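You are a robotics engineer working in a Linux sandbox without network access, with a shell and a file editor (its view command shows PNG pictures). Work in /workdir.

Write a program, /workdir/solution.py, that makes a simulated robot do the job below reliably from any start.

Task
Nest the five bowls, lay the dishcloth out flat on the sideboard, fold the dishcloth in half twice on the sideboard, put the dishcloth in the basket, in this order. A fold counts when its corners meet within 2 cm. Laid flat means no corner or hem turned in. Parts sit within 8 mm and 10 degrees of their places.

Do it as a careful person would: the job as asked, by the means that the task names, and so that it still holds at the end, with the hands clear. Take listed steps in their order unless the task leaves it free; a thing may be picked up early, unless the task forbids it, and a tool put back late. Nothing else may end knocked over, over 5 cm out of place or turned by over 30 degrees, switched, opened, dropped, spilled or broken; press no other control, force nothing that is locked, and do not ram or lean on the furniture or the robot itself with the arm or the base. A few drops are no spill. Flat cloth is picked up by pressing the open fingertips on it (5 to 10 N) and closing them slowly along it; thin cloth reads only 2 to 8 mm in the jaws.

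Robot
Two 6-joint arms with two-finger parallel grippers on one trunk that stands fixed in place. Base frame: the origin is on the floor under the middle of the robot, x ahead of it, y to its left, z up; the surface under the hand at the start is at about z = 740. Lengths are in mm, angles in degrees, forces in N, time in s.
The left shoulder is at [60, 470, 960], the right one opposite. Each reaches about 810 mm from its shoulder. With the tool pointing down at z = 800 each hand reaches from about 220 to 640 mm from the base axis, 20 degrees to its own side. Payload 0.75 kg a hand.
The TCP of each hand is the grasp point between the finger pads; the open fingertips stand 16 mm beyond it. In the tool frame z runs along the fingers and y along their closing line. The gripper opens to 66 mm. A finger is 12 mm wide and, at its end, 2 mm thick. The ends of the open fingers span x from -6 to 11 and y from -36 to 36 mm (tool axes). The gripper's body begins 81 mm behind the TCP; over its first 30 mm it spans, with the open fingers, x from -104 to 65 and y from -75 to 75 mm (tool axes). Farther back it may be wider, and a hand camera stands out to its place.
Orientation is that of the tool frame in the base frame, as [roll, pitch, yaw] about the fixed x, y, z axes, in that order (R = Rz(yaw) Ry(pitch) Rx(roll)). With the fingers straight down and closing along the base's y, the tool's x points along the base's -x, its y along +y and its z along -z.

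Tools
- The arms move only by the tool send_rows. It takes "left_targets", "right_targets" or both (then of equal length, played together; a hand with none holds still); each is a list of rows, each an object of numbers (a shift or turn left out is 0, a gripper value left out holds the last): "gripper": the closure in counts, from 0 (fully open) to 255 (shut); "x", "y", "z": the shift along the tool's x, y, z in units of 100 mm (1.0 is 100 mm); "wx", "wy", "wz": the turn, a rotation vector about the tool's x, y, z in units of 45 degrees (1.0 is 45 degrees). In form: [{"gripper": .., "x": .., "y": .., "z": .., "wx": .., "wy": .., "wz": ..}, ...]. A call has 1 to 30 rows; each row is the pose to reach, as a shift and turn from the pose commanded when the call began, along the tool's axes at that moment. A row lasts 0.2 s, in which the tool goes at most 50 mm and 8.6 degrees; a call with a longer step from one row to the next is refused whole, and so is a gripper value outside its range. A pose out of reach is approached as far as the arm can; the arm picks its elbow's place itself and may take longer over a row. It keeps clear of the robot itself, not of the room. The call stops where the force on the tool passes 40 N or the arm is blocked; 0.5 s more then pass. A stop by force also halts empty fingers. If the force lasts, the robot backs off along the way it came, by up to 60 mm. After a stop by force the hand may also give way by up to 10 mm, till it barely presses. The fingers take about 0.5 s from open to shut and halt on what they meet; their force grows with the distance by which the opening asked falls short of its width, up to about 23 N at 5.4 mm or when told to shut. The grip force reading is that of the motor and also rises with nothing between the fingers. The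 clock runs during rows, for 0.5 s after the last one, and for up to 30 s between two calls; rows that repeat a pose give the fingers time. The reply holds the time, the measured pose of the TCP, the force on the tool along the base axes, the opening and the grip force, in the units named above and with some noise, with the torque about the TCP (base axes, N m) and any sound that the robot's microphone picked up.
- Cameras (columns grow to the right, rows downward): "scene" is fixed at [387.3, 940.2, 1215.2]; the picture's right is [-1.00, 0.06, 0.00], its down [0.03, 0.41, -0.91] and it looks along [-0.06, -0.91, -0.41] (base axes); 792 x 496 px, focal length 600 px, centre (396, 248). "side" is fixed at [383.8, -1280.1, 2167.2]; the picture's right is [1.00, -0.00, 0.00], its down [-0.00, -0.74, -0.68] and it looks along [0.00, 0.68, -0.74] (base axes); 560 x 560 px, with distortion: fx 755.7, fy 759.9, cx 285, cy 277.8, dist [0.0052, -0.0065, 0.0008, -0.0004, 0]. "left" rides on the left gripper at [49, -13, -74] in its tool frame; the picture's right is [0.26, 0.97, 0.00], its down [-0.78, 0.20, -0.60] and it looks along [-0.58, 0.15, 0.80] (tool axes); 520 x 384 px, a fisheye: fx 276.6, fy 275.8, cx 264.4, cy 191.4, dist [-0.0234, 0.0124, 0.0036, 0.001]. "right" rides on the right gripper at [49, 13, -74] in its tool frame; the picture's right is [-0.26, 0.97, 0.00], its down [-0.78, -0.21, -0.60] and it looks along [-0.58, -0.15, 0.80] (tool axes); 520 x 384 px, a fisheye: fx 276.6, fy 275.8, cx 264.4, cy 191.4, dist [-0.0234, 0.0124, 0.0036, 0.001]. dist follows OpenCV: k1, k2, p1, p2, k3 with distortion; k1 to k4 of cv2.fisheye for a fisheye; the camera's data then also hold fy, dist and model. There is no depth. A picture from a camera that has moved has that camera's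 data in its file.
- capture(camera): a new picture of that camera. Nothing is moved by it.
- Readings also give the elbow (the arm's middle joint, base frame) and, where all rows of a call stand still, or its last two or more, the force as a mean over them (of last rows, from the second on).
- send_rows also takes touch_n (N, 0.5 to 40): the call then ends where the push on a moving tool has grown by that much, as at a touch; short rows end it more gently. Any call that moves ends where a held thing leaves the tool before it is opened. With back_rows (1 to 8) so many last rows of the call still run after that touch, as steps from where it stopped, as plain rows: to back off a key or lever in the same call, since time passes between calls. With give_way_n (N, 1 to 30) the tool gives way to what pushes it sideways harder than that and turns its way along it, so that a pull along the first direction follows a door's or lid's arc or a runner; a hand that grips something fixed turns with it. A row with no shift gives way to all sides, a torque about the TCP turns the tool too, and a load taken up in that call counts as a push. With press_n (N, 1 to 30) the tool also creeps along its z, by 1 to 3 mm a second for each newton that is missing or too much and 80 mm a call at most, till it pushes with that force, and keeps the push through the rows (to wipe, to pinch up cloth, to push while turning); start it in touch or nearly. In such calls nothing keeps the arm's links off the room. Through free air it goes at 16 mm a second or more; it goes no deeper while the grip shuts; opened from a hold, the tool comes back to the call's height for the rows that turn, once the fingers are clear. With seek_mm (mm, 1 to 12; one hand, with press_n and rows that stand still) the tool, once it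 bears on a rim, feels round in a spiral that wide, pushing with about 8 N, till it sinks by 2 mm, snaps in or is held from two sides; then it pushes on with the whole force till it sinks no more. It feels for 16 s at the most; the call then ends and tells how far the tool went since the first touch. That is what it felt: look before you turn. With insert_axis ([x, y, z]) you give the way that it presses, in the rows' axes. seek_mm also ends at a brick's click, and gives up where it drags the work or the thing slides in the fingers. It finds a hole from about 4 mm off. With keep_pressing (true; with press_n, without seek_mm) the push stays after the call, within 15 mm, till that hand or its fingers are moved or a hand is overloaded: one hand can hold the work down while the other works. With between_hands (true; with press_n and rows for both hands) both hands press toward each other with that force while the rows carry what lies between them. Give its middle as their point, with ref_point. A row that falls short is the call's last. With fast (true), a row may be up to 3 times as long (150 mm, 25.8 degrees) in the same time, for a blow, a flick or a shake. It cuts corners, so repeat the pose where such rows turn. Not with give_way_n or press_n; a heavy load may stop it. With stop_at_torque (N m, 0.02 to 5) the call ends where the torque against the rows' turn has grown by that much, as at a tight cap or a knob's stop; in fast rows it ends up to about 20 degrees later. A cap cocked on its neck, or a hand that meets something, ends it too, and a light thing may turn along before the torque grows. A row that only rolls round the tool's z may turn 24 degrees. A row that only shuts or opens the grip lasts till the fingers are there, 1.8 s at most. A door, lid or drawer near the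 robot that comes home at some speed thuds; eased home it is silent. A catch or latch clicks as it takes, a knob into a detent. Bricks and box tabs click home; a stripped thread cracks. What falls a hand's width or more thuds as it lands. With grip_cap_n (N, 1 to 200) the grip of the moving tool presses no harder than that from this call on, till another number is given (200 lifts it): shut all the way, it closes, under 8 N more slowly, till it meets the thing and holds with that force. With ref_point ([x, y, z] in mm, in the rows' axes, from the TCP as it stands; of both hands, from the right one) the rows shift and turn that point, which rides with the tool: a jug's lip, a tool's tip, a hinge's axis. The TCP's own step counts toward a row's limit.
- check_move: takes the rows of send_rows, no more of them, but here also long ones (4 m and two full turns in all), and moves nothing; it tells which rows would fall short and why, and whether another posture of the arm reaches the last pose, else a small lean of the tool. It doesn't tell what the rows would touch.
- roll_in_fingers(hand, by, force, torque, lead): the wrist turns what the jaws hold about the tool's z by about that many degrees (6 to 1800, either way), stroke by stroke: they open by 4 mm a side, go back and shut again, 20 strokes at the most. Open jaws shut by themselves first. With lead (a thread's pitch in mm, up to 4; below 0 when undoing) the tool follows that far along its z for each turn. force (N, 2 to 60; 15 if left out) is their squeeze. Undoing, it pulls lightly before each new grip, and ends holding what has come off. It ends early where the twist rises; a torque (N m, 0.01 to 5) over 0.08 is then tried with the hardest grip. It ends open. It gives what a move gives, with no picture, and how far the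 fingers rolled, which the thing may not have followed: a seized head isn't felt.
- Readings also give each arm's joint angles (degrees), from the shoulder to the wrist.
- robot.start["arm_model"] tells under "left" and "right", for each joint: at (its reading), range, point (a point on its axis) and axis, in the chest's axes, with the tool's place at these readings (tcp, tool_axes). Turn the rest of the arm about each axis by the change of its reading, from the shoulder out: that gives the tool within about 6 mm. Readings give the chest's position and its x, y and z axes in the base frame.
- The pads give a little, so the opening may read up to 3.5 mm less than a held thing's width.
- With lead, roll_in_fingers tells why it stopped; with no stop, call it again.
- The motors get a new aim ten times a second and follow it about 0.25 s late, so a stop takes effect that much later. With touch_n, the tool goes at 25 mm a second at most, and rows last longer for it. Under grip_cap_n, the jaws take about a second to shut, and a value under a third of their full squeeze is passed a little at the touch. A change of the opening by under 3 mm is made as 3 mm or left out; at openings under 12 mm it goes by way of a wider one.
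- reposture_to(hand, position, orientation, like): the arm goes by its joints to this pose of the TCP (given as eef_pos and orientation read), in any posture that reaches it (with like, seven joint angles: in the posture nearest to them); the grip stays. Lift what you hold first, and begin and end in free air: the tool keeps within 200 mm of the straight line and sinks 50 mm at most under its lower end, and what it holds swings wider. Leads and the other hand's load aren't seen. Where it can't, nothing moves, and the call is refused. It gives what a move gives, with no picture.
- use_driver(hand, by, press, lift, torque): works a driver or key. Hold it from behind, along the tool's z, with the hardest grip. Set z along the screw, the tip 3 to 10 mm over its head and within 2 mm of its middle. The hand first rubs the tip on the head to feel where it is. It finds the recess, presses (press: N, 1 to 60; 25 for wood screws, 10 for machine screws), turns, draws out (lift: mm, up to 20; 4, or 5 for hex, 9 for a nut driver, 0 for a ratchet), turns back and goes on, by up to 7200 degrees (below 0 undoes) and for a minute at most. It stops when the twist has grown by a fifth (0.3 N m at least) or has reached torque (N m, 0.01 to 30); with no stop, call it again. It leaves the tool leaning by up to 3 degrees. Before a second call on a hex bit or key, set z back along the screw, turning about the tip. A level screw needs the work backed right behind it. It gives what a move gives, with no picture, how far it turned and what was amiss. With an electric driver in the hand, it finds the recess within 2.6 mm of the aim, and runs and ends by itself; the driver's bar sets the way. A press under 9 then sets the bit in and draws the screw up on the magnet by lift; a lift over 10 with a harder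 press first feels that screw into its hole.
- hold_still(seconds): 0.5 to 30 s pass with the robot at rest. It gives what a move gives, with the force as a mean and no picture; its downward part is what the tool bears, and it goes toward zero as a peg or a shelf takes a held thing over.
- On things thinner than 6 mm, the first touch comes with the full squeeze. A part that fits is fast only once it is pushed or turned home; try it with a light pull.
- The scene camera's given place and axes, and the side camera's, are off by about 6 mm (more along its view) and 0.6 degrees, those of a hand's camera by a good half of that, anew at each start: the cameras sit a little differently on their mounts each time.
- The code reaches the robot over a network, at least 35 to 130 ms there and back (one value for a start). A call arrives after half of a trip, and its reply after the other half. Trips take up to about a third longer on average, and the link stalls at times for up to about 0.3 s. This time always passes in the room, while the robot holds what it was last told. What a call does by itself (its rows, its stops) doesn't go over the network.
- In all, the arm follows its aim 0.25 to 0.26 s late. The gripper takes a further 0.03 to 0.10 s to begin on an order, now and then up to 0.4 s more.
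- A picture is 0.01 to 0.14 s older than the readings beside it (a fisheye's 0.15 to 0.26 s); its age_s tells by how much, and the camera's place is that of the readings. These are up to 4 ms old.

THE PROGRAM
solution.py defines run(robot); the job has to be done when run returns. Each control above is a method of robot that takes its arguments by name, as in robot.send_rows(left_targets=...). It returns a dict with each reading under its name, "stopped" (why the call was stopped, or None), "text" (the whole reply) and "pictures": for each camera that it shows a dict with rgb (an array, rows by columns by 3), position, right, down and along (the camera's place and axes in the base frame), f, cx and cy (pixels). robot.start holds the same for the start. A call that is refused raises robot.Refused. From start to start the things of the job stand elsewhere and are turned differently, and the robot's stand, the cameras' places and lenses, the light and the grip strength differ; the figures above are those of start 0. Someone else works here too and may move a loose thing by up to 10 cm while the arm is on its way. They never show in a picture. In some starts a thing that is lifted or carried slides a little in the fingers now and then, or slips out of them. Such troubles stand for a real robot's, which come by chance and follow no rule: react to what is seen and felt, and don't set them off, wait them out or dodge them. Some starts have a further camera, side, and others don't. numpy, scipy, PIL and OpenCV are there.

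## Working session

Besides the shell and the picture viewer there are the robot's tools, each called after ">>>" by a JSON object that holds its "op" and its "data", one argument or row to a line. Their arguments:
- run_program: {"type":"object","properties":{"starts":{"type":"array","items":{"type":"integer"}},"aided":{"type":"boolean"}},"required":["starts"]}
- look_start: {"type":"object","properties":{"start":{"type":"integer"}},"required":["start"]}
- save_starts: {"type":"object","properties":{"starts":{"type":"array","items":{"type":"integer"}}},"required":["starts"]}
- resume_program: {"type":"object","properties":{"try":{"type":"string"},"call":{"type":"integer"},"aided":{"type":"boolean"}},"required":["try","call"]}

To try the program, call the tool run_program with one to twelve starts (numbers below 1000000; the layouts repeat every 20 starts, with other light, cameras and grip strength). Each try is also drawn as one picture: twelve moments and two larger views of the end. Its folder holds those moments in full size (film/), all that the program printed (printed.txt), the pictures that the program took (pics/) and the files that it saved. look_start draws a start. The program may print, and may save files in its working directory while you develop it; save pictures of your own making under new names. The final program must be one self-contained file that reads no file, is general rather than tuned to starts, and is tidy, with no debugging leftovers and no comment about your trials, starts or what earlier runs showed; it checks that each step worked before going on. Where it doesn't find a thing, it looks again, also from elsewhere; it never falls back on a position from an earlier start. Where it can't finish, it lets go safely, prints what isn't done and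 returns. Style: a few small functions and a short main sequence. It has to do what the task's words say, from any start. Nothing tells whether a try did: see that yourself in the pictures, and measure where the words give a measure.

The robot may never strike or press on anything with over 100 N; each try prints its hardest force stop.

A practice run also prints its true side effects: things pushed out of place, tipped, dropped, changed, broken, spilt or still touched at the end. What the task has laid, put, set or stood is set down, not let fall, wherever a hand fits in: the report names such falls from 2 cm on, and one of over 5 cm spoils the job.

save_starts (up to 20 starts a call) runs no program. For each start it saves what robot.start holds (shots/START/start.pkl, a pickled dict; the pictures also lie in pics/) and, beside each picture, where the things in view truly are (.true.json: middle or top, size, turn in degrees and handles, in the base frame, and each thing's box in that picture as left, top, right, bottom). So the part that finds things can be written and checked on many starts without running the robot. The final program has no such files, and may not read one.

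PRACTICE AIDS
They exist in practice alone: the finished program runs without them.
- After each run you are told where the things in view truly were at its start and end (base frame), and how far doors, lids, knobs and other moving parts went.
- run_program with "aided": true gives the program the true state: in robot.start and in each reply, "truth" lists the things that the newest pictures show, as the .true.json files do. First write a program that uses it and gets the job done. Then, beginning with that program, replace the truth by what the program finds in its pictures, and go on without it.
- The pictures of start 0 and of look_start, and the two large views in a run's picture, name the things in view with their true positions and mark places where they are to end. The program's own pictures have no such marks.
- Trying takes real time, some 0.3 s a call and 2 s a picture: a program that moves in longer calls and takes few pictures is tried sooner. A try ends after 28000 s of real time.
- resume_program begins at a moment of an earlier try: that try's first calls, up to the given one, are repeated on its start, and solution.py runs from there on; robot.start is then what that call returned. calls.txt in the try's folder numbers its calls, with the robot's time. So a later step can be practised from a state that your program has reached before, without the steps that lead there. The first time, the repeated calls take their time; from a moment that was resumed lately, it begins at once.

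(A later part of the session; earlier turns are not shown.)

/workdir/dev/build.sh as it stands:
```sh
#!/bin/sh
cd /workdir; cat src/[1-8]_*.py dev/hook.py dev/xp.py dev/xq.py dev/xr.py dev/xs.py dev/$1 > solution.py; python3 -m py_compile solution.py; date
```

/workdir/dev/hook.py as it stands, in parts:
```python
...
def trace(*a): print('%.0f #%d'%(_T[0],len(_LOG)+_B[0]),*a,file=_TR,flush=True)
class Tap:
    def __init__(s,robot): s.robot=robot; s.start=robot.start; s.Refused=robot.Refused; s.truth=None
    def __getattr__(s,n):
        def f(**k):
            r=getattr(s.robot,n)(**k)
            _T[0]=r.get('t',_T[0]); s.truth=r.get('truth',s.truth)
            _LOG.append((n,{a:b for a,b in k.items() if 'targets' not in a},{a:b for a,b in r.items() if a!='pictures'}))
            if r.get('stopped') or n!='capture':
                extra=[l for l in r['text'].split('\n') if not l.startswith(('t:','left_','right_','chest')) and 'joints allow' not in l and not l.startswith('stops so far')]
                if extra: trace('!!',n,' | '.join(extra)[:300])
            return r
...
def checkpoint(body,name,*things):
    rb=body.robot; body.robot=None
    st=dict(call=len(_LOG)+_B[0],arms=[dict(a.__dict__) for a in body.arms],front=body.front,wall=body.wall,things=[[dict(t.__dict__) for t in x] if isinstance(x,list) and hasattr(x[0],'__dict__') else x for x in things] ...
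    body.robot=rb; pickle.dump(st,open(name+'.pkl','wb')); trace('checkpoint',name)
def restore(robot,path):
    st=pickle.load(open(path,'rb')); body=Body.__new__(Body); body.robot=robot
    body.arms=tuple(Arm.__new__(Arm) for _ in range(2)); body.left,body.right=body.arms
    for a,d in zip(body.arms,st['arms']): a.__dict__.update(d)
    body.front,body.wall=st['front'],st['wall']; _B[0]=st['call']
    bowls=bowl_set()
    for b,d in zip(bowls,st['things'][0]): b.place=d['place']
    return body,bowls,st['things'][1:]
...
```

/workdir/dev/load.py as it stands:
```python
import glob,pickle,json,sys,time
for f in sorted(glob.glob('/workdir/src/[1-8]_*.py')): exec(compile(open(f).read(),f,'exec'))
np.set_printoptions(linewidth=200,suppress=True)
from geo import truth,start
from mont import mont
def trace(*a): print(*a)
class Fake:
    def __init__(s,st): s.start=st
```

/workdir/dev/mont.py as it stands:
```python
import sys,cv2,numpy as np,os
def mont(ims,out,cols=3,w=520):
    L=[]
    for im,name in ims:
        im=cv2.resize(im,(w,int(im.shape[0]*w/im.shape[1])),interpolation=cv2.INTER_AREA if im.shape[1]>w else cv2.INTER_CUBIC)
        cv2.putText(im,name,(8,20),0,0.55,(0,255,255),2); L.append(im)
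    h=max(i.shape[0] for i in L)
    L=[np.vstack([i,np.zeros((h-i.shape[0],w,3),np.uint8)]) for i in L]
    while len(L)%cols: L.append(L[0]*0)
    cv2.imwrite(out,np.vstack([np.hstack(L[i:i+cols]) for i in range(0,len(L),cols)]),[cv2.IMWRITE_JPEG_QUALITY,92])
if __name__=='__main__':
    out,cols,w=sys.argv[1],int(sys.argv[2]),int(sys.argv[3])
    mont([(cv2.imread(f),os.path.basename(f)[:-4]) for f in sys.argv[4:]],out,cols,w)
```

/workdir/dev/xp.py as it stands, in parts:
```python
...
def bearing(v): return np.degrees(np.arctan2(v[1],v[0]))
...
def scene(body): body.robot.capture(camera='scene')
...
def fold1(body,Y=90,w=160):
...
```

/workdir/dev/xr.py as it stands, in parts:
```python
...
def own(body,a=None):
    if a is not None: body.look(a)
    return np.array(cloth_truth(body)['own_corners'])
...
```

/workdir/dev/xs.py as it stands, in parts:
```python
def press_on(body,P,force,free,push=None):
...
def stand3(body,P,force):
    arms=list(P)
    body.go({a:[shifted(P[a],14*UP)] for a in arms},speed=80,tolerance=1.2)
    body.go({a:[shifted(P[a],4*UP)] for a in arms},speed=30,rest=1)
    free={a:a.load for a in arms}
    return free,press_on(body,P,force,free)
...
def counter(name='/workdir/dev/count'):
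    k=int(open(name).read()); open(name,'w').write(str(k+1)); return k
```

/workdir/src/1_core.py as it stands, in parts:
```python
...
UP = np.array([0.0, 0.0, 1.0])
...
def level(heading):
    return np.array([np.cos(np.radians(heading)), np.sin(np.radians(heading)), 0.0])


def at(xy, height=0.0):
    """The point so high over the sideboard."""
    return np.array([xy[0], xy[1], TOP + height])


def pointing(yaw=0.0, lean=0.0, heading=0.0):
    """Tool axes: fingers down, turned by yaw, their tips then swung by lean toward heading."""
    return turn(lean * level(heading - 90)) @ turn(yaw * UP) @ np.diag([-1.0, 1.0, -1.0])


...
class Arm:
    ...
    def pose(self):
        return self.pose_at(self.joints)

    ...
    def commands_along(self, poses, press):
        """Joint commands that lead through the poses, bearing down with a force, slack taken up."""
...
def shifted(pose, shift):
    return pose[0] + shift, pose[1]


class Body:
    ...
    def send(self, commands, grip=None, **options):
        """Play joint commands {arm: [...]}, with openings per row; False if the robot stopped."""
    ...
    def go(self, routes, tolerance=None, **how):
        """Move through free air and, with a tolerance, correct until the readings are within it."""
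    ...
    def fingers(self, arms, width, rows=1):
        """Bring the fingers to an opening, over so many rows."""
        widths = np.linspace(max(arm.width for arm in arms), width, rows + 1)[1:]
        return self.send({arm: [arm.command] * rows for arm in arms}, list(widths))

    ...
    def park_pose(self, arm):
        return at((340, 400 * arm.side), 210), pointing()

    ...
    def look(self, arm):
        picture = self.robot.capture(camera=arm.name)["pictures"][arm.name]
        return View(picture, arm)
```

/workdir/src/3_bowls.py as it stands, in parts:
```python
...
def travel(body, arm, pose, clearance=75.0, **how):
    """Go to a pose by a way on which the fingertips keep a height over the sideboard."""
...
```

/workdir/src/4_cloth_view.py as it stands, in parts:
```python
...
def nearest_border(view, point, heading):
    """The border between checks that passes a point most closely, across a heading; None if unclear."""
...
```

```bash
cd /workdir; nproc; free -g | head -2; cat runs/046_start18/trace.txt | cut -c1-420; ls runs/046_start18 runs/046_start18/pics | head -40; cat dev/col.py
```

```text
2
               total        used        free      shared  buff/cache   available
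Mem:               3           0           3           0           0           3
349 #236 BENCH l 9 F 4 W 41 v 26 step 3.2 1 border 3.5
353 #240 press 0 [([-0.7, 0.7, 0.3], np.float64(4.0), 2.4, np.float64(-0.22))]
353 #241 phase -1.3 layers [[6.0, 2.0], [10.0, 4.0]]
372 #254 38:5/6(7) 34:10/10(7) 30:11/10(7) 27:13/11(10) 23:15/12(9) 21:19/12(5) 17:24/12(6) 14:27/12(8) 11:35/12(7) 2:47/12(7) UP 2.4: 51/10
384 #261 BENCH l 14 F 8 W 41 v 26 step 3.2 1 border 6.1
388 #264 press 0 [([-0.4, 0.7, -0.5], np.float64(9.8), 4.8, np.float64(-0.19))]
388 #265 phase -1.2 layers [[18.0, -16.0], [34.0, 26.0]]
398 #273 !! send_rows stopped in row 1 (left hand): the held thing left the tool; the commanded pose is now the measured one
401 #275 press 1 [([-0.6, 0.1, -0.9], np.float64(9.0), np.float64(11.0), np.float64(-0.18))]
410 #280 38:2/3(8) 35:7/4(10) 31:19/6(7) 28:20/8(9) 24:12/7(6) 20:15/9(10) 18:18/9(11) 13:14/8(1) STOP 12:16/4(10) 3:10/1(9) UP 1.6: 26/1
429 #288 BENCH r 4 F 4 W 36 v 26 step 3.2 1 border 1.9
432 #291 press 0 [([0.1, 0.7, 0.2], np.float64(3.4), 2.4, np.float64(0.01))]
432 #292 phase 0.4 layers [[15.0, -42.0], [34.0, 21.0]]
439 #297 !! send_rows stopped in row 1 (right hand): the held thing left the tool; the commanded pose is now the measured one
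441 #298 press 0 [([0.5, 0.7, 0.2], np.float64(4.3), 2.4, np.float64(-0.09))]
446 #304 33:4/2(7) 30:8/4(7) 24:14/7(8) 22:17/9(8) 21:21/10(3) STOP 16:23/10(6) 12:26/10(1) 1:24/7(5) UP 1.4: 27/2
runs/046_start18:
calls.txt
cmd.pkl
film
film.png
log.pkl
pics
printed.txt
solution.py
trace.txt

runs/046_start18/pics:
270_right.json
270_right.png
272_left.json
272_left.png
277_left.json
277_left.png
283_left.json
283_left.png
294_left.json
294_left.png
297_left.json
297_left.png
301_left.json
301_left.png
304_left.json
304_left.png
308_left.json
308_left.png
322_left.json
322_left.png
324_left.json
324_left.png
330_right.json
330_right.png
333_right.json
333_right.png
337_right.json
337_right.png
from load import *
import pickle, itertools
from scipy.spatial import cKDTree
def restore_arms(path='/workdir/runs/020_start18/moved.pkl'):
    st=pickle.load(open(path,'rb')); arms=[Arm.__new__(Arm) for _ in range(2)]
    for a,d in zip(arms,st['arms']): a.__dict__.update(d); a.offset=a.offset*0
    return arms
def box(x,y,z,s=12):
    g=[np.linspace(a,b,max(2,int(abs(b-a)/s)+1)) for a,b in (x,y,z)]
    P=np.array(list(itertools.product(*g))); on=sum(((P[:,i]==g[i][0])|(P[:,i]==g[i][-1])) for i in range(3))>0
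    return P[on]
def handpts(w=4):
    P=[box((-37,37),(-75,75),(-65,-105)),box((-106,-37),(-24,24),(-92,-140)),box((37,67),(-28,28),(-60,-100))]
    P.append(np.array([(40*np.cos(t),40*np.sin(t),z) for t in np.arange(0,6.28,.35) for z in range(-105,-230,-12)]))
    for z in range(16,-60,-8):
        k=(16-z)/70; P.append(box((-2-15*k,10+20*k),(-w/2-2-28*k,w/2+2+28*k),(z,z-.1)))
    return np.vstack(P)-TIP
H=handpts()
def pts(pose,w=None): return pose[0]+(H if w is None else handpts(w)-0)@pose[1].T
def gap(p,q): return cKDTree(pts(p)).query(pts(q))[0].min()
def standgap(p):
    P=pts(p); d=np.hypot(np.maximum(P[:,0]-190,0),np.maximum(abs(P[:,2]-867)-13,0)); return d.min()
def low(p): return pts(p)[:-1][np.linalg.norm(H[:-1],axis=1)>70][:,2].min()-TOP

body=Body.__new__(Body); body.arms=tuple(restore_arms()); body.left,body.right=body.arms; body.front,body.wall=250.7,642.6
```

```bash
cd /workdir; rm -f v/a.jpg; python3 dev/mont.py v/a.jpg 2 1500 runs/046_start18/pics/{272,277,283,294}_left.png; cat runs/046_start18/calls.txt | sed -n 225,262p | cut -c1-150
```

```text
225 327.5 s capture
226 327.6 s capture
227 331.2 s send_rows
228 335.5 s send_rows
229 335.6 s capture
230 338.8 s send_rows
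231 338.9 s capture
232 345.6 s send_rows
233 346.6 s send_rows
234 347.6 s send_rows
235 348.6 s send_rows
236 348.8 s capture
237 350.0 s send_rows
238 351.0 s send_rows
239 352.3 s send_rows
240 353.3 s send_rows
241 353.4 s capture
242 354.9 s send_rows
243 356.5 s send_rows
244 357.5 s send_rows
245 358.3 s send_rows
246 359.8 s send_rows
247 360.9 s send_rows
248 362.5 s send_rows
249 363.4 s send_rows
250 364.4 s send_rows
251 370.4 s send_rows
252 370.5 s capture
253 372.3 s send_rows
254 372.4 s capture
255 373.9 s send_rows
256 379.5 s send_rows
257 381.3 s send_rows
258 381.4 s capture
259 383.2 s send_rows
260 384.3 s send_rows
261 384.4 s capture
262 385.6 s send_rows
```

View /workdir/v/a.jpg

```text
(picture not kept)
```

```bash
cd /workdir
cat > dev/xt.py <<'E'
def bench2(body,a,p,n,force=5,width=41,v=26,rise=None,step=3.2,lean=5,yaw=-180,whole=False,top=7):
    """p: point on the top hem at the middle line; n: outward normal"""
    h=n+90
    ax=pointing(n+yaw,lean,n); off=level(n)*5.5*np.sign(lean)+UP*5.5*abs(np.sin(np.radians(lean)))
    P={a:(p-level(n)*v+off,ax)}
    trace('BENCH F',force,'W',width,'v',v,'rise',rise,'step',step,'lean',lean,'whole',whole)
    body.go({a:[shifted(P[a],25*UP)]},width=width,rest=2)
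    free,push=stand3(body,P,force); T0=own(body); out=[]
    ws=list(np.arange(width-step,11,-step))+[0]
    def cmd(w):
        up=0 if rise is None else np.clip((width-rise[0]-w)*rise[1],0,top)
        if up==0: return a.command
        (c,),a.aim,a.lead=a.commands_along([shifted(P[a],up*UP)],push[a]*max(0,1-up/2)); return c
    def note():
        D=(own(body)-T0)@level(h); out.append('%.0f:%.0f/%.0f(%.0fN %.1f)'%(a.width,D[2]-D[3],D[1]-D[0],a.load-free[a],a.pose[0][2]-P[a][0][2]))
    if whole:
        ok=body.send({a:[cmd(w) for w in ws+[0]]},ws+[0]); note()
        if not ok: out.append('STOP'); body.fingers([a],0); note()
    else:
        for w in ws:
            ok=body.send({a:[cmd(w)]*(1 if w else 3)},[w]*(1 if w else 3)); note()
            if not ok: out.append('STOP')
    body.go({a:[shifted(P[a],45*UP)]},speed=40,rest=2); D=(own(body,a)-T0)@level(h); scene(body)
    trace(' '.join(out),'UP %.1f: %.0f/%.0f'%(a.width,D[2]-D[3],D[1]-D[0]))
E
sed -i 's#dev/xs.py dev/\$1#dev/xs.py dev/xt.py dev/$1#' dev/build.sh
cat > dev/m27.py <<'E'
def main(robot):
    body,BOWLS,_=restore(robot,'/workdir/runs/044_start18/fold1.pkl')
    L,R=body.arms; a=L
    travel(body,R,body.park_pose(R))
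    T=own(body,a); top=T[[2,3]]; h=bearing(top[1]-top[0]); n=h-90
    p=at(top.mean(0),4)
    travel(body,a,(p-level(n)*20+30*UP,pointing(n-180,5,n)),clearance=60,width=41,tolerance=1.5,rest=2)
    q=nearest_border(body.look(a),p-level(n)*26,h); trace('border',(q-p)@level(h)); p=q+level(n)*26
    checkpoint(body,'hover',BOWLS,p,n)
    bench2(body,a,p,n,width=48)
E
cat > dev/m28.py <<'E'
SETS=[dict(width=41,rise=(6,0.6)),dict(width=48,rise=(10,0.6)),dict(width=56),dict(width=41,whole=True,step=7),dict(width=48,whole=True,step=7),dict(width=48,force=1.5)]
def main(robot):
    body,BOWLS,(p,n)=restore(robot,'/workdir/runs/047_start18/hover.pkl')
    bench2(body,body.left,p,n,**SETS[counter()])
E
echo 0 > dev/count; sh dev/build.sh m27.py
```

```text
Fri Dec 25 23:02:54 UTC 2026
```

>>> {"op": "resume_program", "data": {
  "try": "044_start18",
  "call": 229,
  "aided": true
}}

```text
start 18: the program ran to its end; ended at 379 s after 32 calls; force stops 0; side effects: dish cloth is still touched; picture: runs/047_start18/film.png
truly, at the start (base frame, mm): blue prep bowl middle [361.0, 168.0, 765.0], turned -100.0 degrees; green prep bowl middle [542.0, 362.0, 763.0], turned -95.0 degrees; yellow prep bowl middle [396.0, 384.0, 761.0], turned -90.0 degrees; orange prep bowl middle [585.0, 124.0, 759.0], turned -90.0 degrees; red prep bowl middle [557.0, 233.0, 757.0], turned -62.0 degrees; dishcloth middle [417.0, -27.0, 753.0], its own corners [[337.0, 77.0, 741.0], [332.0, -116.0, 741.0], [520.0, -131.0, 751.0], [513.0, 61.0, 741.0]], 40% lying open; sideboard top [448.0, -30.0, 740.0], turned 90.0 degrees; cloth basket top [440.0, -355.0, 744.0], turned -90.0 degrees; basket middle [440.0, -355.0, 762.0], turned -90.0 degrees
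truly, at the end (base frame, mm): blue prep bowl middle [361.0, 317.0, 765.0], turned -99.0 degrees; green prep bowl middle [361.0, 319.0, 767.0], turned -89.0 degrees; yellow prep bowl middle [359.0, 320.0, 769.0], turned -88.0 degrees; orange prep bowl middle [357.0, 318.0, 771.0], turned -164.0 degrees; red prep bowl middle [358.0, 317.0, 773.0], turned -56.0 degrees; dishcloth middle [396.0, 52.0, 749.0], its own corners [[457.0, 223.0, 741.0], [446.0, -122.0, 741.0], [485.0, -86.0, 741.0], [478.0, 203.0, 741.0]], 49% lying open; sideboard top [448.0, -30.0, 740.0], turned 90.0 degrees; cloth basket top [440.0, -357.0, 744.0], turned -90.0 degrees; basket middle [440.0, -357.0, 762.0], turned -90.0 degrees
```

```bash
cd /workdir; cat runs/047_start18/trace.txt | cut -c1-520; sh dev/build.sh m28.py
```

```text
350 #237 border 2.1360716018738484
350 #237 checkpoint hover
350 #237 BENCH F 5 W 48 v 26 rise None step 3.2 lean 5 whole False
360 #246 press 0 [([-0.9, 1.0, 0.3], np.float64(4.4), 3.0, np.float64(-0.02))]
367 #251 !! send_rows stopped in row 1 (left hand): the held thing left the tool; the commanded pose is now the measured one
379 #261 45:5/5(10N 0.2) 42:12/13(11N 0.1) 37:15/14(13N 0.1) 35:15/15(9N 0.0) 30:18/16(0N 0.5) STOP 29:22/11(-1N 0.8) 25:25/11(-0N 0.9) 23:28/11(-1N 0.9) 20:29/11(-2N 1.0) 16:30/11(-3N 1.1) 13:34/11(-4N 1.2) 2:43/14(-3N 1.3) UP 2.2: 68/14
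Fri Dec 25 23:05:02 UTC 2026
```

```bash
cd /workdir; ls runs/047_start18/pics | grep png; f=$(ls runs/047_start18/pics/*scene.png | tail -1); g=$(ls runs/047_start18/pics/*left.png | tail -1); python3 - <<E
import cv2
a=cv2.imread("$f"); b=cv2.imread("$g")
a=cv2.resize(a[200:400,230:500],None,fx=4,fy=4,interpolation=cv2.INTER_CUBIC); b=cv2.resize(b,(1083,800))
import numpy as np
cv2.imwrite('v/a.jpg',np.hstack([a,b]))
E
```

```text
270_right.png
272_left.png
278_left.png
303_left.png
304_scene.png
```

View /workdir/v/a.jpg

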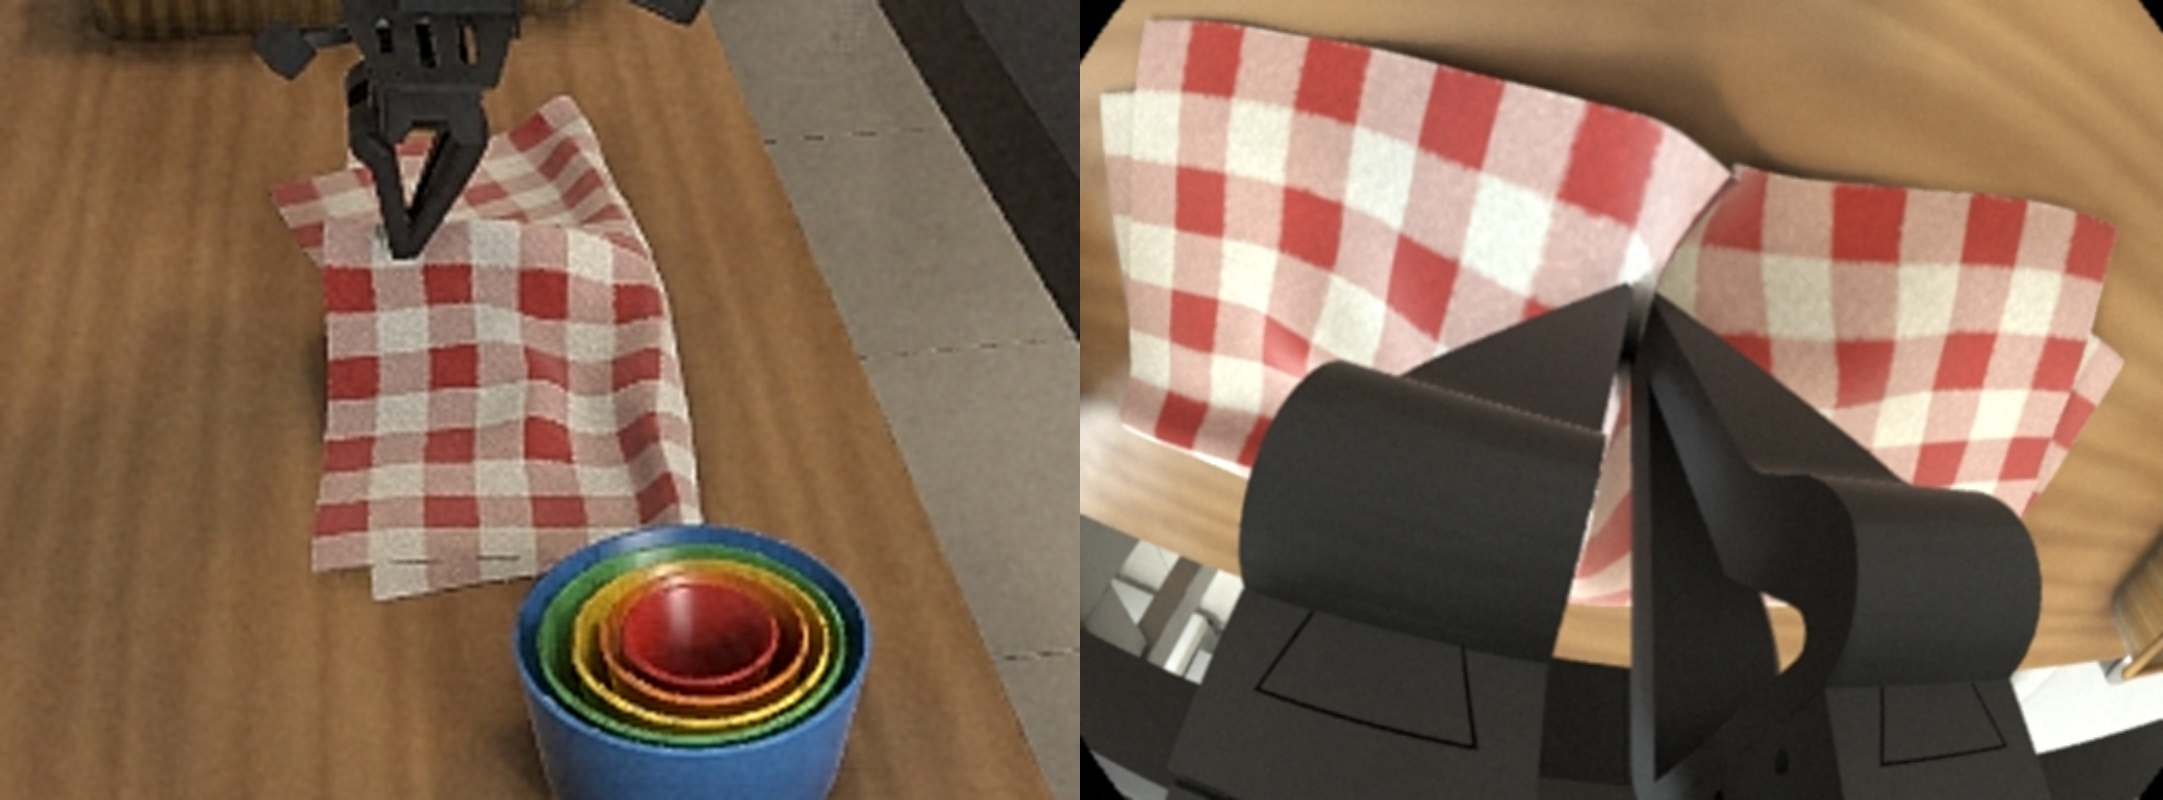

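```bash
cd /workdir; cat >> dev/xt.py <<'E'
    body.go({a:[shifted(P[a],70*UP-level(n)*70)]},speed=60,rest=2); body.look(a); scene(body)
E
cat > dev/last.py <<'E'
import sys,glob,cv2,numpy as np
rows=[]
for r in sys.argv[1:]:
    d=glob.glob('/workdir/runs/%s_*'%r)[0]
    f=sorted(glob.glob(d+'/pics/*scene.png'))[-1]; g=sorted(glob.glob(d+'/pics/*left.png'))[-1]
    a=cv2.resize(cv2.imread(f)[200:400,230:500],None,fx=2.5,fy=2.5,interpolation=cv2.INTER_CUBIC); b=cv2.resize(cv2.imread(g),(677,500))
    cv2.putText(a,r,(5,20),0,.7,(0,255,255),2); rows.append(np.hstack([a,b]))
cv2.imwrite('/workdir/v/a.jpg',np.vstack(rows))
E
sh dev/build.sh m28.py
```

```text
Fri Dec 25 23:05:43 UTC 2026
```

>>> {"op": "resume_program", "data": {
  "try": "047_start18",
  "call": 237,
  "aided": true
}}

```text
start 18: the program ran to its end; ended at 377 s after 24 calls; force stops 0; side effects: dish cloth is still touched; picture: runs/048_start18/film.png
truly, at the start (base frame, mm): blue prep bowl middle [361.0, 168.0, 765.0], turned -100.0 degrees; green prep bowl middle [542.0, 362.0, 763.0], turned -95.0 degrees; yellow prep bowl middle [396.0, 384.0, 761.0], turned -90.0 degrees; orange prep bowl middle [585.0, 124.0, 759.0], turned -90.0 degrees; red prep bowl middle [557.0, 233.0, 757.0], turned -62.0 degrees; dishcloth middle [417.0, -27.0, 753.0], its own corners [[337.0, 77.0, 741.0], [332.0, -116.0, 741.0], [520.0, -131.0, 751.0], [513.0, 61.0, 741.0]], 40% lying open; sideboard top [448.0, -30.0, 740.0], turned 90.0 degrees; cloth basket top [440.0, -355.0, 744.0], turned -90.0 degrees; basket middle [440.0, -355.0, 762.0], turned -90.0 degrees
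truly, at the end (base frame, mm): blue prep bowl middle [361.0, 317.0, 765.0], turned -99.0 degrees; green prep bowl middle [361.0, 319.0, 767.0], turned -89.0 degrees; yellow prep bowl middle [359.0, 320.0, 769.0], turned -88.0 degrees; orange prep bowl middle [357.0, 318.0, 771.0], turned -164.0 degrees; red prep bowl middle [358.0, 317.0, 773.0], turned -56.0 degrees; dishcloth middle [377.0, 48.0, 753.0], its own corners [[455.0, 223.0, 741.0], [443.0, -124.0, 741.0], [467.0, -43.0, 741.0], [462.0, 135.0, 742.0]], 49% lying open; sideboard top [448.0, -30.0, 740.0], turned 90.0 degrees; cloth basket top [440.0, -357.0, 744.0], turned -90.0 degrees; basket middle [440.0, -357.0, 762.0], turned -90.0 degrees
```

>>> {"op": "resume_program", "data": {
  "try": "047_start18",
  "call": 237,
  "aided": true
}}

```text
start 18: the program ran to its end; ended at 379 s after 27 calls; force stops 0; side effects: dish cloth is still touched; picture: runs/049_start18/film.png
truly, at the start (base frame, mm): blue prep bowl middle [361.0, 168.0, 765.0], turned -100.0 degrees; green prep bowl middle [542.0, 362.0, 763.0], turned -95.0 degrees; yellow prep bowl middle [396.0, 384.0, 761.0], turned -90.0 degrees; orange prep bowl middle [585.0, 124.0, 759.0], turned -90.0 degrees; red prep bowl middle [557.0, 233.0, 757.0], turned -62.0 degrees; dishcloth middle [417.0, -27.0, 753.0], its own corners [[337.0, 77.0, 741.0], [332.0, -116.0, 741.0], [520.0, -131.0, 751.0], [513.0, 61.0, 741.0]], 40% lying open; sideboard top [448.0, -30.0, 740.0], turned 90.0 degrees; cloth basket top [440.0, -355.0, 744.0], turned -90.0 degrees; basket middle [440.0, -355.0, 762.0], turned -90.0 degrees
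truly, at the end (base frame, mm): blue prep bowl middle [361.0, 317.0, 765.0], turned -99.0 degrees; green prep bowl middle [361.0, 319.0, 767.0], turned -89.0 degrees; yellow prep bowl middle [359.0, 320.0, 769.0], turned -88.0 degrees; orange prep bowl middle [357.0, 318.0, 771.0], turned -164.0 degrees; red prep bowl middle [358.0, 317.0, 773.0], turned -56.0 degrees; dishcloth middle [378.0, 51.0, 753.0], its own corners [[457.0, 222.0, 741.0], [445.0, -122.0, 741.0], [468.0, -23.0, 741.0], [460.0, 140.0, 742.0]], 48% lying open; sideboard top [448.0, -30.0, 740.0], turned 90.0 degrees; cloth basket top [440.0, -357.0, 744.0], turned -90.0 degrees; basket middle [440.0, -357.0, 762.0], turned -90.0 degrees
```

```bash
cd /workdir; cat runs/04[89]_start18/trace.txt | cut -c1-520; rm -f v/a.jpg; python3 dev/last.py 048 049
```

```text
0 #237 BENCH F 5 W 41 v 26 rise (6, 0.6) step 3.2 lean 5 whole False
359 #245 press 0 [([-0.2, -0.9, 0.4], np.float64(6.4), 3.0, np.float64(-0.03))]
374 #258 38:6/5(8N 0.4) 34:10/9(6N 0.5) 32:12/10(4N 0.8) 28:14/11(2N 1.3) 25:14/11(-0N 2.8) 22:14/11(0N 2.8) 19:15/11(3N 3.3) 15:23/12(0N 3.8) 12:23/12(-0N 4.3) 2:40/12(5N 4.7) UP 2.0: 62/12
0 #237 BENCH F 5 W 48 v 26 rise (10, 0.6) step 3.2 lean 5 whole False
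360 #246 press 0 [([-1.1, 1.1, 0.2], np.float64(9.1), 3.0, np.float64(-0.01))]
376 #261 45:4/5(8N 0.3) 41:10/11(13N 0.2) 37:14/13(5N 0.4) 34:15/14(1N 0.6) 30:19/14(-2N 1.1) 28:19/14(-1N 1.5) 24:19/14(-3N 1.7) 21:19/14(-2N 2.5) 21:19/14(-2N 2.6) 16:21/14(-2N 3.2) 13:27/14(-3N 3.5) 2:50/15(0N 3.9) UP 2.0: 69/15
```

View /workdir/v/a.jpg

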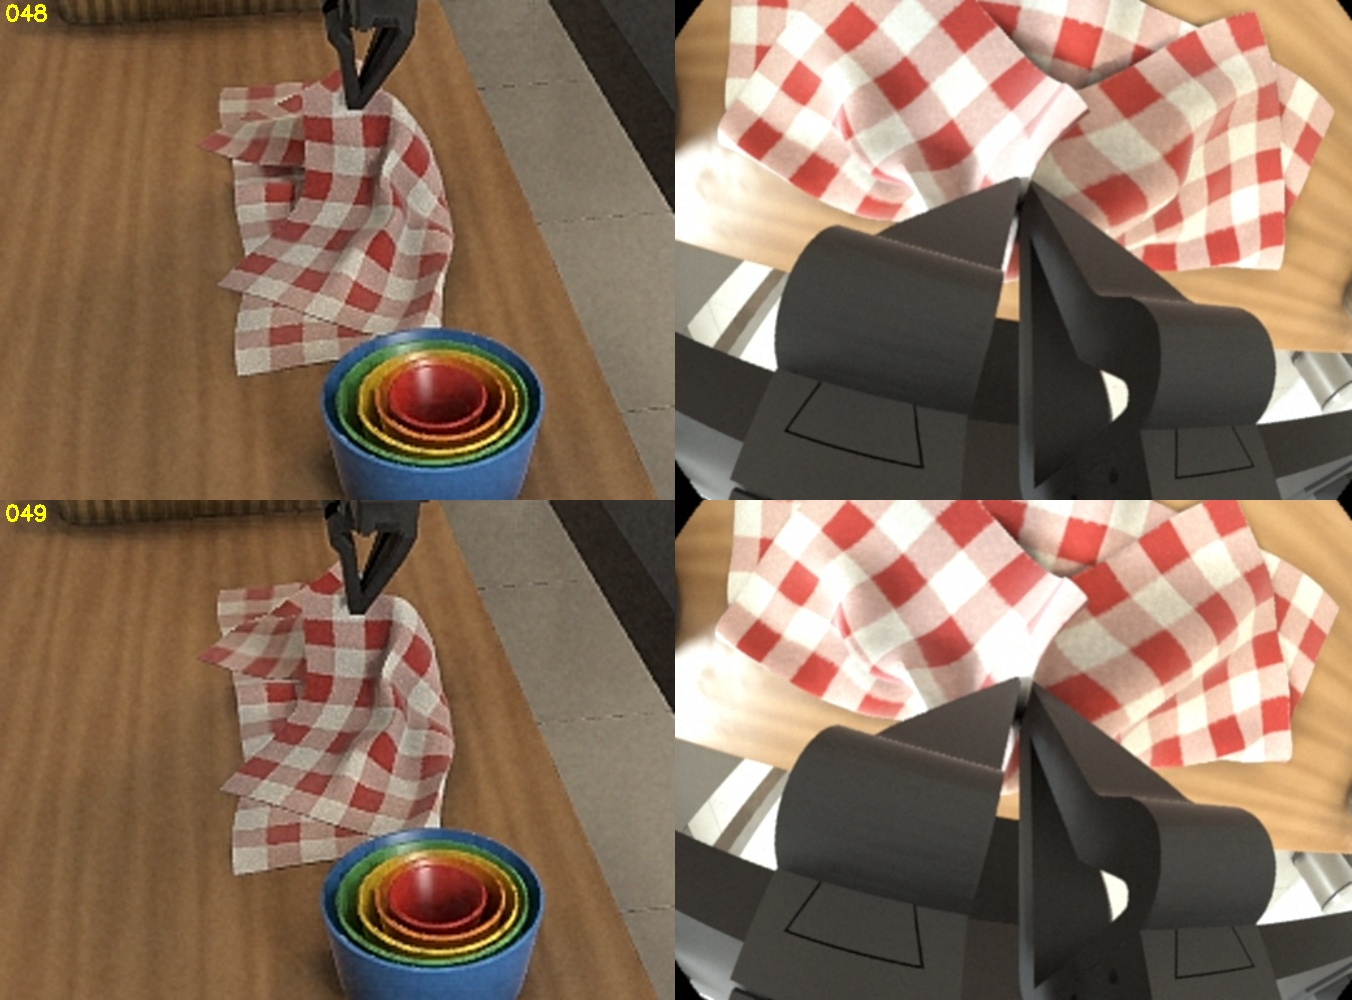

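```bash
cd /workdir; python3 - <<E
import cv2,glob,numpy as np
o=[]
for r in ('048','049'):
    f=sorted(glob.glob('runs/%s_start18/pics/*scene.png'%r))[-1]
    o.append(cv2.resize(cv2.imread(f)[225:305,310:390],None,fx=9,fy=9,interpolation=cv2.INTER_CUBIC))
cv2.imwrite('v/a.jpg',np.hstack(o))
E
```

```text
(no output)
```

View /workdir/v/a.jpg

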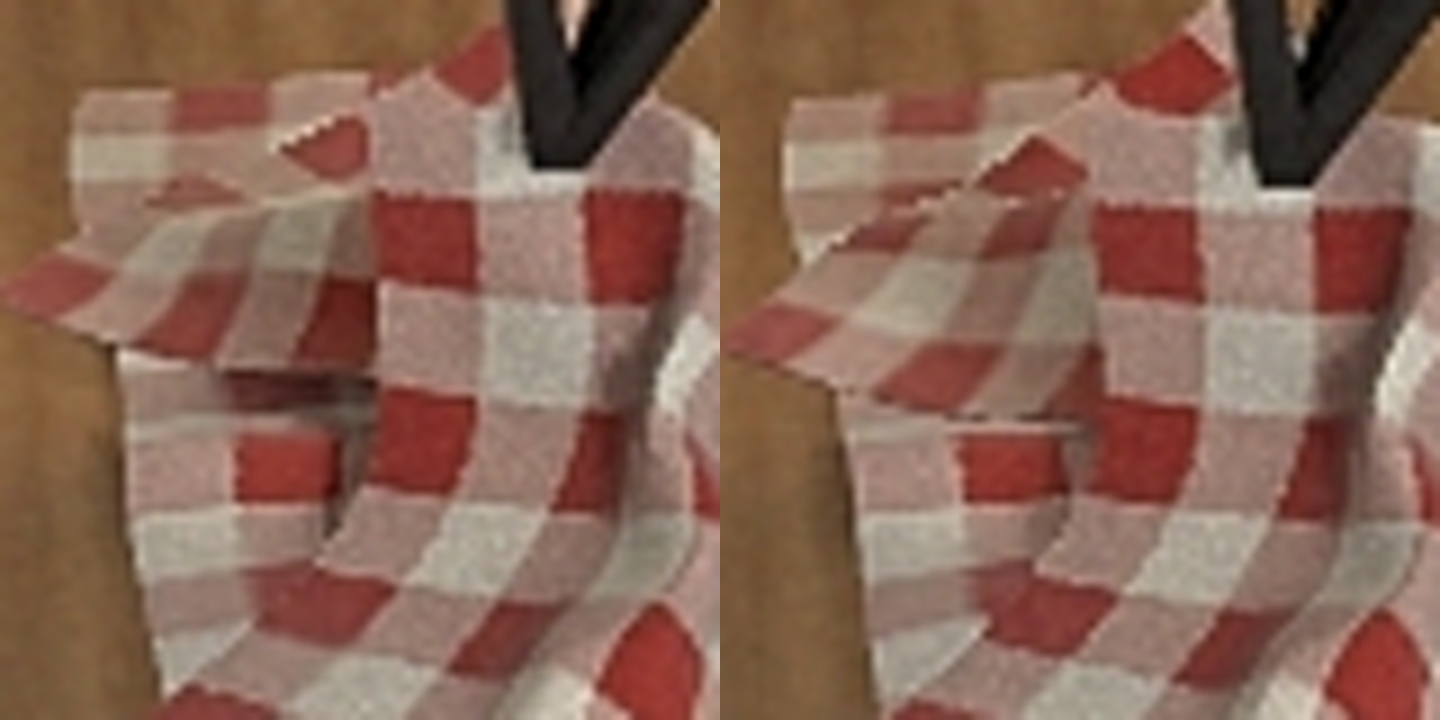

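```bash
cd /workdir; cat >> dev/xt.py <<'E'
def bench3(body,a,p,n,strokes,force=5,v=26,step=4,lean=5,yaw=-180,hover=4):
    h=n+90
    ax=pointing(n+yaw,lean,n); off=level(n)*5.5*np.sign(lean)+UP*5.5*abs(np.sin(np.radians(lean)))
    P={a:(p-level(n)*v+off,ax)}
    trace('BENCH F',force,'v',v,strokes,'step',step,'lean',lean)
    T0=own(body); out=[]
    def note():
        D=(own(body)-T0)@level(h); out.append('%.0f:%.0f/%.0f(%.0fN)'%(a.width,D[2]-D[3],D[1]-D[0],a.load-free[a]))
    for w0,w1 in strokes:
        if w0 is None:
            body.go({a:[shifted(P[a],hover*UP)]},speed=30,rest=2); out.append('H%.1f'%(a.pose[0]-P[a][0])[2])
        else:
            body.go({a:[shifted(P[a],22*UP)]},rest=0,speed=80); body.fingers([a],w0)
            free,push=stand3(body,P,force); out.append('|')
        for w in list(np.arange(a.width-step,max(w1,11)+1,-step))+[w1]:
            ok=body.send({a:[a.command]*(1 if w else 3)},[w]*(1 if w else 3)); note()
            if not ok:
                out.append('STOP')
                if w0: press_on(body,P,force,free)
    body.look(a); body.go({a:[shifted(P[a],45*UP)]},speed=40,rest=2); D=(own(body,a)-T0)@level(h); scene(body)
    trace(' '.join(out),'UP %.1f: %.0f/%.0f'%(a.width,D[2]-D[3],D[1]-D[0]), D.round())
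E
cat > dev/m28.py <<'E'
SETS=[dict(strokes=[(46,33),(66,0)]),dict(strokes=[(66,0)],step=5)]
def main(robot):
    body,BOWLS,(p,n)=restore(robot,'/workdir/runs/047_start18/hover.pkl')
    bench3(body,body.left,p,n,**SETS[counter()])
E
echo 0 > dev/count; sh dev/build.sh m28.py
```

```text
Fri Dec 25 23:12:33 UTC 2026
```

>>> {"op": "resume_program", "data": {
  "try": "047_start18",
  "call": 237,
  "aided": true
}}

```text
start 18: the program ran to its end; ended at 350 s after 0 calls; force stops 0; side effects: none; picture: runs/050_start18/film.png
truly, at the start (base frame, mm): blue prep bowl middle [361.0, 168.0, 765.0], turned -100.0 degrees; green prep bowl middle [542.0, 362.0, 763.0], turned -95.0 degrees; yellow prep bowl middle [396.0, 384.0, 761.0], turned -90.0 degrees; orange prep bowl middle [585.0, 124.0, 759.0], turned -90.0 degrees; red prep bowl middle [557.0, 233.0, 757.0], turned -62.0 degrees; dishcloth middle [417.0, -27.0, 753.0], its own corners [[337.0, 77.0, 741.0], [332.0, -116.0, 741.0], [520.0, -131.0, 751.0], [513.0, 61.0, 741.0]], 40% lying open; sideboard top [448.0, -30.0, 740.0], turned 90.0 degrees; cloth basket top [440.0, -355.0, 744.0], turned -90.0 degrees; basket middle [440.0, -355.0, 762.0], turned -90.0 degrees
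truly, at the end (base frame, mm): blue prep bowl middle [361.0, 317.0, 765.0], turned -99.0 degrees; green prep bowl middle [361.0, 319.0, 767.0], turned -89.0 degrees; yellow prep bowl middle [359.0, 320.0, 769.0], turned -88.0 degrees; orange prep bowl middle [357.0, 318.0, 771.0], turned -164.0 degrees; red prep bowl middle [358.0, 317.0, 773.0], turned -56.0 degrees; dishcloth middle [389.0, 50.0, 743.0], its own corners [[452.0, 229.0, 741.0], [440.0, -130.0, 741.0], [450.0, -126.0, 743.0], [458.0, 231.0, 743.0]], 53% lying open; sideboard top [448.0, -30.0, 740.0], turned 90.0 degrees; cloth basket top [440.0, -357.0, 744.0], turned -90.0 degrees; basket middle [440.0, -357.0, 762.0], turned -90.0 degrees
^^^^^^^^^^^^^^^^^^^^^^^^^^^^^^^^^^
  File "solution.py", line 1489, in bench3
    T0=own(body); out=[]
  File "solution.py", line 1205, in own
    return np.array(cloth_truth(body)['own_corners'])
                    ~~~~~~~~~~~~~~~~~^^^^^^^^^^^^^^^
TypeError: 'NoneType' object is not subscriptable
```

>>> {"op": "resume_program", "data": {
  "try": "047_start18",
  "call": 237,
  "aided": true
}}

```text
start 18: the program ran to its end; ended at 350 s after 0 calls; force stops 0; side effects: none; picture: runs/051_start18/film.png
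truly, at the start (base frame, mm): blue prep bowl middle [361.0, 168.0, 765.0], turned -100.0 degrees; green prep bowl middle [542.0, 362.0, 763.0], turned -95.0 degrees; yellow prep bowl middle [396.0, 384.0, 761.0], turned -90.0 degrees; orange prep bowl middle [585.0, 124.0, 759.0], turned -90.0 degrees; red prep bowl middle [557.0, 233.0, 757.0], turned -62.0 degrees; dishcloth middle [417.0, -27.0, 753.0], its own corners [[337.0, 77.0, 741.0], [332.0, -116.0, 741.0], [520.0, -131.0, 751.0], [513.0, 61.0, 741.0]], 40% lying open; sideboard top [448.0, -30.0, 740.0], turned 90.0 degrees; cloth basket top [440.0, -355.0, 744.0], turned -90.0 degrees; basket middle [440.0, -355.0, 762.0], turned -90.0 degrees
truly, at the end (base frame, mm): blue prep bowl middle [361.0, 317.0, 765.0], turned -99.0 degrees; green prep bowl middle [361.0, 319.0, 767.0], turned -89.0 degrees; yellow prep bowl middle [359.0, 320.0, 769.0], turned -88.0 degrees; orange prep bowl middle [357.0, 318.0, 771.0], turned -164.0 degrees; red prep bowl middle [358.0, 317.0, 773.0], turned -56.0 degrees; dishcloth middle [389.0, 50.0, 743.0], its own corners [[452.0, 229.0, 741.0], [440.0, -130.0, 741.0], [450.0, -126.0, 743.0], [458.0, 231.0, 743.0]], 53% lying open; sideboard top [448.0, -30.0, 740.0], turned 90.0 degrees; cloth basket top [440.0, -357.0, 744.0], turned -90.0 degrees; basket middle [440.0, -357.0, 762.0], turned -90.0 degrees
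^^^^^^^^^^^^^^^^^^^^^^^^^^^^^^^^^^
  File "solution.py", line 1489, in bench3
    T0=own(body); out=[]
  File "solution.py", line 1205, in own
    return np.array(cloth_truth(body)['own_corners'])
                    ~~~~~~~~~~~~~~~~~^^^^^^^^^^^^^^^
TypeError: 'NoneType' object is not subscriptable
```

```bash
cd /workdir; cat runs/05[01]_start18/trace.txt | cut -c1-620; rm -f v/a.jpg; python3 dev/last.py 050 051
```

```text
0 #237 BENCH F 5 v 26 [(46, 33), (66, 0)] step 4 lean 5
0 #237 Traceback (most recent call last):
  File "solution.py", line 844, in run
    try: main(Tap(robot))
         ~~~~^^^^^^^^^^^^
  File "solution.py", line 1508, in main
    bench3(body,body.left,p,n,**SETS[counter()])
    ~~~~~~^^^^^^^^^^^^^^^^^^^^^^^^^^^^^^^^^^^^^^
  File "solution.py", line 1489, in bench3
    T0=own(body); out=[]
  File "solution.py", line 1205, in own
    return np.array(cloth_truth(body)['own_corners'])
                    ~~~~~~~~~~~~~~~~~^^^^^^^^^^^^^^^
TypeError: 'NoneType' object is not subscriptable

0 #237 BENCH F 5 v 26 [(66, 0)] step 5 lean 5
0 #237 Traceback (most recent call last):
  File "solution.py", line 844, in run
    try: main(Tap(robot))
         ~~~~^^^^^^^^^^^^
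  File "solution.py", line 1508, in main
    bench3(body,body.left,p,n,**SETS[counter()])
    ~~~~~~^^^^^^^^^^^^^^^^^^^^^^^^^^^^^^^^^^^^^^
  File "solution.py", line 1489, in bench3
    T0=own(body); out=[]
  File "solution.py", line 1205, in own
    return np.array(cloth_truth(body)['own_corners'])
                    ~~~~~~~~~~~~~~~~~^^^^^^^^^^^^^^^
TypeError: 'NoneType' object is not subscriptable
Traceback (most recent call last):
  File "/workdir/dev/last.py", line 5, in <module>
    f=sorted(glob.glob(d+'/pics/*scene.png'))[-1]; g=sorted(glob.glob(d+'/pics/*left.png'))[-1]
      ~~~~~~~~~~~~~~~~~~~~~~~~~~~~~~~~~~~~~~~^^^^
IndexError: list index out of range
```

View /workdir/v/a.jpg

```text
The path /workdir/v/a.jpg does not exist. Please provide a valid path.
```

```bash
cd /workdir; sed -i "s/s.Refused=robot.Refused; s.truth=None/s.Refused=robot.Refused; s.truth=robot.start.get('truth')/" dev/hook.py; sed -i 's/    T0=own(body); out=\[\]$/    T0=own(body,a); out=[]/' dev/xt.py; echo 0 > dev/count; sh dev/build.sh m28.py
```

```text
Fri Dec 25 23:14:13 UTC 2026
```

>>> {"op": "resume_program", "data": {
  "try": "047_start18",
  "call": 237,
  "aided": true
}}

```text
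start 18: the program ran to its end; ended at 399 s after 39 calls; force stops 0; side effects: dish cloth is still touched; picture: runs/052_start18/film.png
truly, at the start (base frame, mm): blue prep bowl middle [361.0, 168.0, 765.0], turned -100.0 degrees; green prep bowl middle [542.0, 362.0, 763.0], turned -95.0 degrees; yellow prep bowl middle [396.0, 384.0, 761.0], turned -90.0 degrees; orange prep bowl middle [585.0, 124.0, 759.0], turned -90.0 degrees; red prep bowl middle [557.0, 233.0, 757.0], turned -62.0 degrees; dishcloth middle [417.0, -27.0, 753.0], its own corners [[337.0, 77.0, 741.0], [332.0, -116.0, 741.0], [520.0, -131.0, 751.0], [513.0, 61.0, 741.0]], 40% lying open; sideboard top [448.0, -30.0, 740.0], turned 90.0 degrees; cloth basket top [440.0, -355.0, 744.0], turned -90.0 degrees; basket middle [440.0, -355.0, 762.0], turned -90.0 degrees
truly, at the end (base frame, mm): blue prep bowl middle [361.0, 317.0, 765.0], turned -99.0 degrees; green prep bowl middle [361.0, 319.0, 767.0], turned -89.0 degrees; yellow prep bowl middle [359.0, 320.0, 769.0], turned -88.0 degrees; orange prep bowl middle [357.0, 318.0, 771.0], turned -164.0 degrees; red prep bowl middle [358.0, 317.0, 773.0], turned -56.0 degrees; dishcloth middle [401.0, 50.0, 756.0], its own corners [[469.0, 198.0, 741.0], [469.0, -87.0, 741.0], [489.0, -69.0, 741.0], [488.0, 174.0, 741.0]], 44% lying open; sideboard top [448.0, -30.0, 740.0], turned 90.0 degrees; cloth basket top [440.0, -357.0, 744.0], turned -90.0 degrees; basket middle [440.0, -357.0, 762.0], turned -90.0 degrees
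```

>>> {"op": "resume_program", "data": {
  "try": "047_start18",
  "call": 237,
  "aided": true
}}

```text
start 18: the program ran to its end; ended at 372 s after 21 calls; force stops 0; side effects: dish cloth is still touched; picture: runs/053_start18/film.png
truly, at the start (base frame, mm): blue prep bowl middle [361.0, 168.0, 765.0], turned -100.0 degrees; green prep bowl middle [542.0, 362.0, 763.0], turned -95.0 degrees; yellow prep bowl middle [396.0, 384.0, 761.0], turned -90.0 degrees; orange prep bowl middle [585.0, 124.0, 759.0], turned -90.0 degrees; red prep bowl middle [557.0, 233.0, 757.0], turned -62.0 degrees; dishcloth middle [417.0, -27.0, 753.0], its own corners [[337.0, 77.0, 741.0], [332.0, -116.0, 741.0], [520.0, -131.0, 751.0], [513.0, 61.0, 741.0]], 40% lying open; sideboard top [448.0, -30.0, 740.0], turned 90.0 degrees; cloth basket top [440.0, -355.0, 744.0], turned -90.0 degrees; basket middle [440.0, -355.0, 762.0], turned -90.0 degrees
truly, at the end (base frame, mm): blue prep bowl middle [361.0, 317.0, 765.0], turned -99.0 degrees; green prep bowl middle [361.0, 319.0, 767.0], turned -89.0 degrees; yellow prep bowl middle [359.0, 320.0, 769.0], turned -88.0 degrees; orange prep bowl middle [357.0, 318.0, 771.0], turned -164.0 degrees; red prep bowl middle [358.0, 317.0, 773.0], turned -56.0 degrees; dishcloth middle [404.0, 56.0, 753.0], its own corners [[476.0, 202.0, 741.0], [476.0, -87.0, 741.0], [498.0, -68.0, 741.0], [482.0, 200.0, 742.0]], 46% lying open; sideboard top [448.0, -30.0, 740.0], turned 90.0 degrees; cloth basket top [440.0, -357.0, 744.0], turned -90.0 degrees; basket middle [440.0, -357.0, 762.0], turned -90.0 degrees
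```

```bash
cd /workdir; cat runs/05[23]_start18/trace.txt | cut -c1-620; rm -f v/a.jpg; python3 dev/last.py 052 053
```

```text
0 #237 BENCH F 5 v 26 [(46, 33), (66, 0)] step 4 lean 5
355 #243 press 0 [([1.1, -0.4, 0.6], np.float64(4.7), 3.0, np.float64(0.07))]
372 #258 press 2 [([0.2, -1.7, 0.3], np.float64(5.7), np.float64(7.6), np.float64(-0.13))]
399 #276 | 41:8/8(8N) 38:12/12(6N) 33:15/13(8N) | 62:19/16(11N) 58:24/20(12N) 54:28/25(11N) 49:33/29(12N) 46:37/34(8N) 42:43/38(8N) 38:48/43(14N) 33:56/51(8N) 30:60/54(8N) 26:65/56(8N) 22:70/57(7N) 18:75/59(7N) 14:81/58(7N) 5:92/59(7N) UP 4.3: 114/74 [-31.  44.  58. -56.]
0 #237 BENCH F 5 v 26 [(66, 0)] step 5 lean 5
355 #243 press 0 [([1.1, -0.4, 0.6], np.float64(4.7), 3.0, np.float64(0.07))]
372 #258 | 60:10/9(7N) 56:16/15(6N) 51:20/20(5N) 46:26/25(8N) 41:32/32(6N) 36:40/38(11N) 31:46/44(11N) 26:50/47(11N) 21:52/49(10N) 16:55/49(7N) 4:66/51(12N) UP 3.8: 90/70 [-26.  44.  59. -30.]
```

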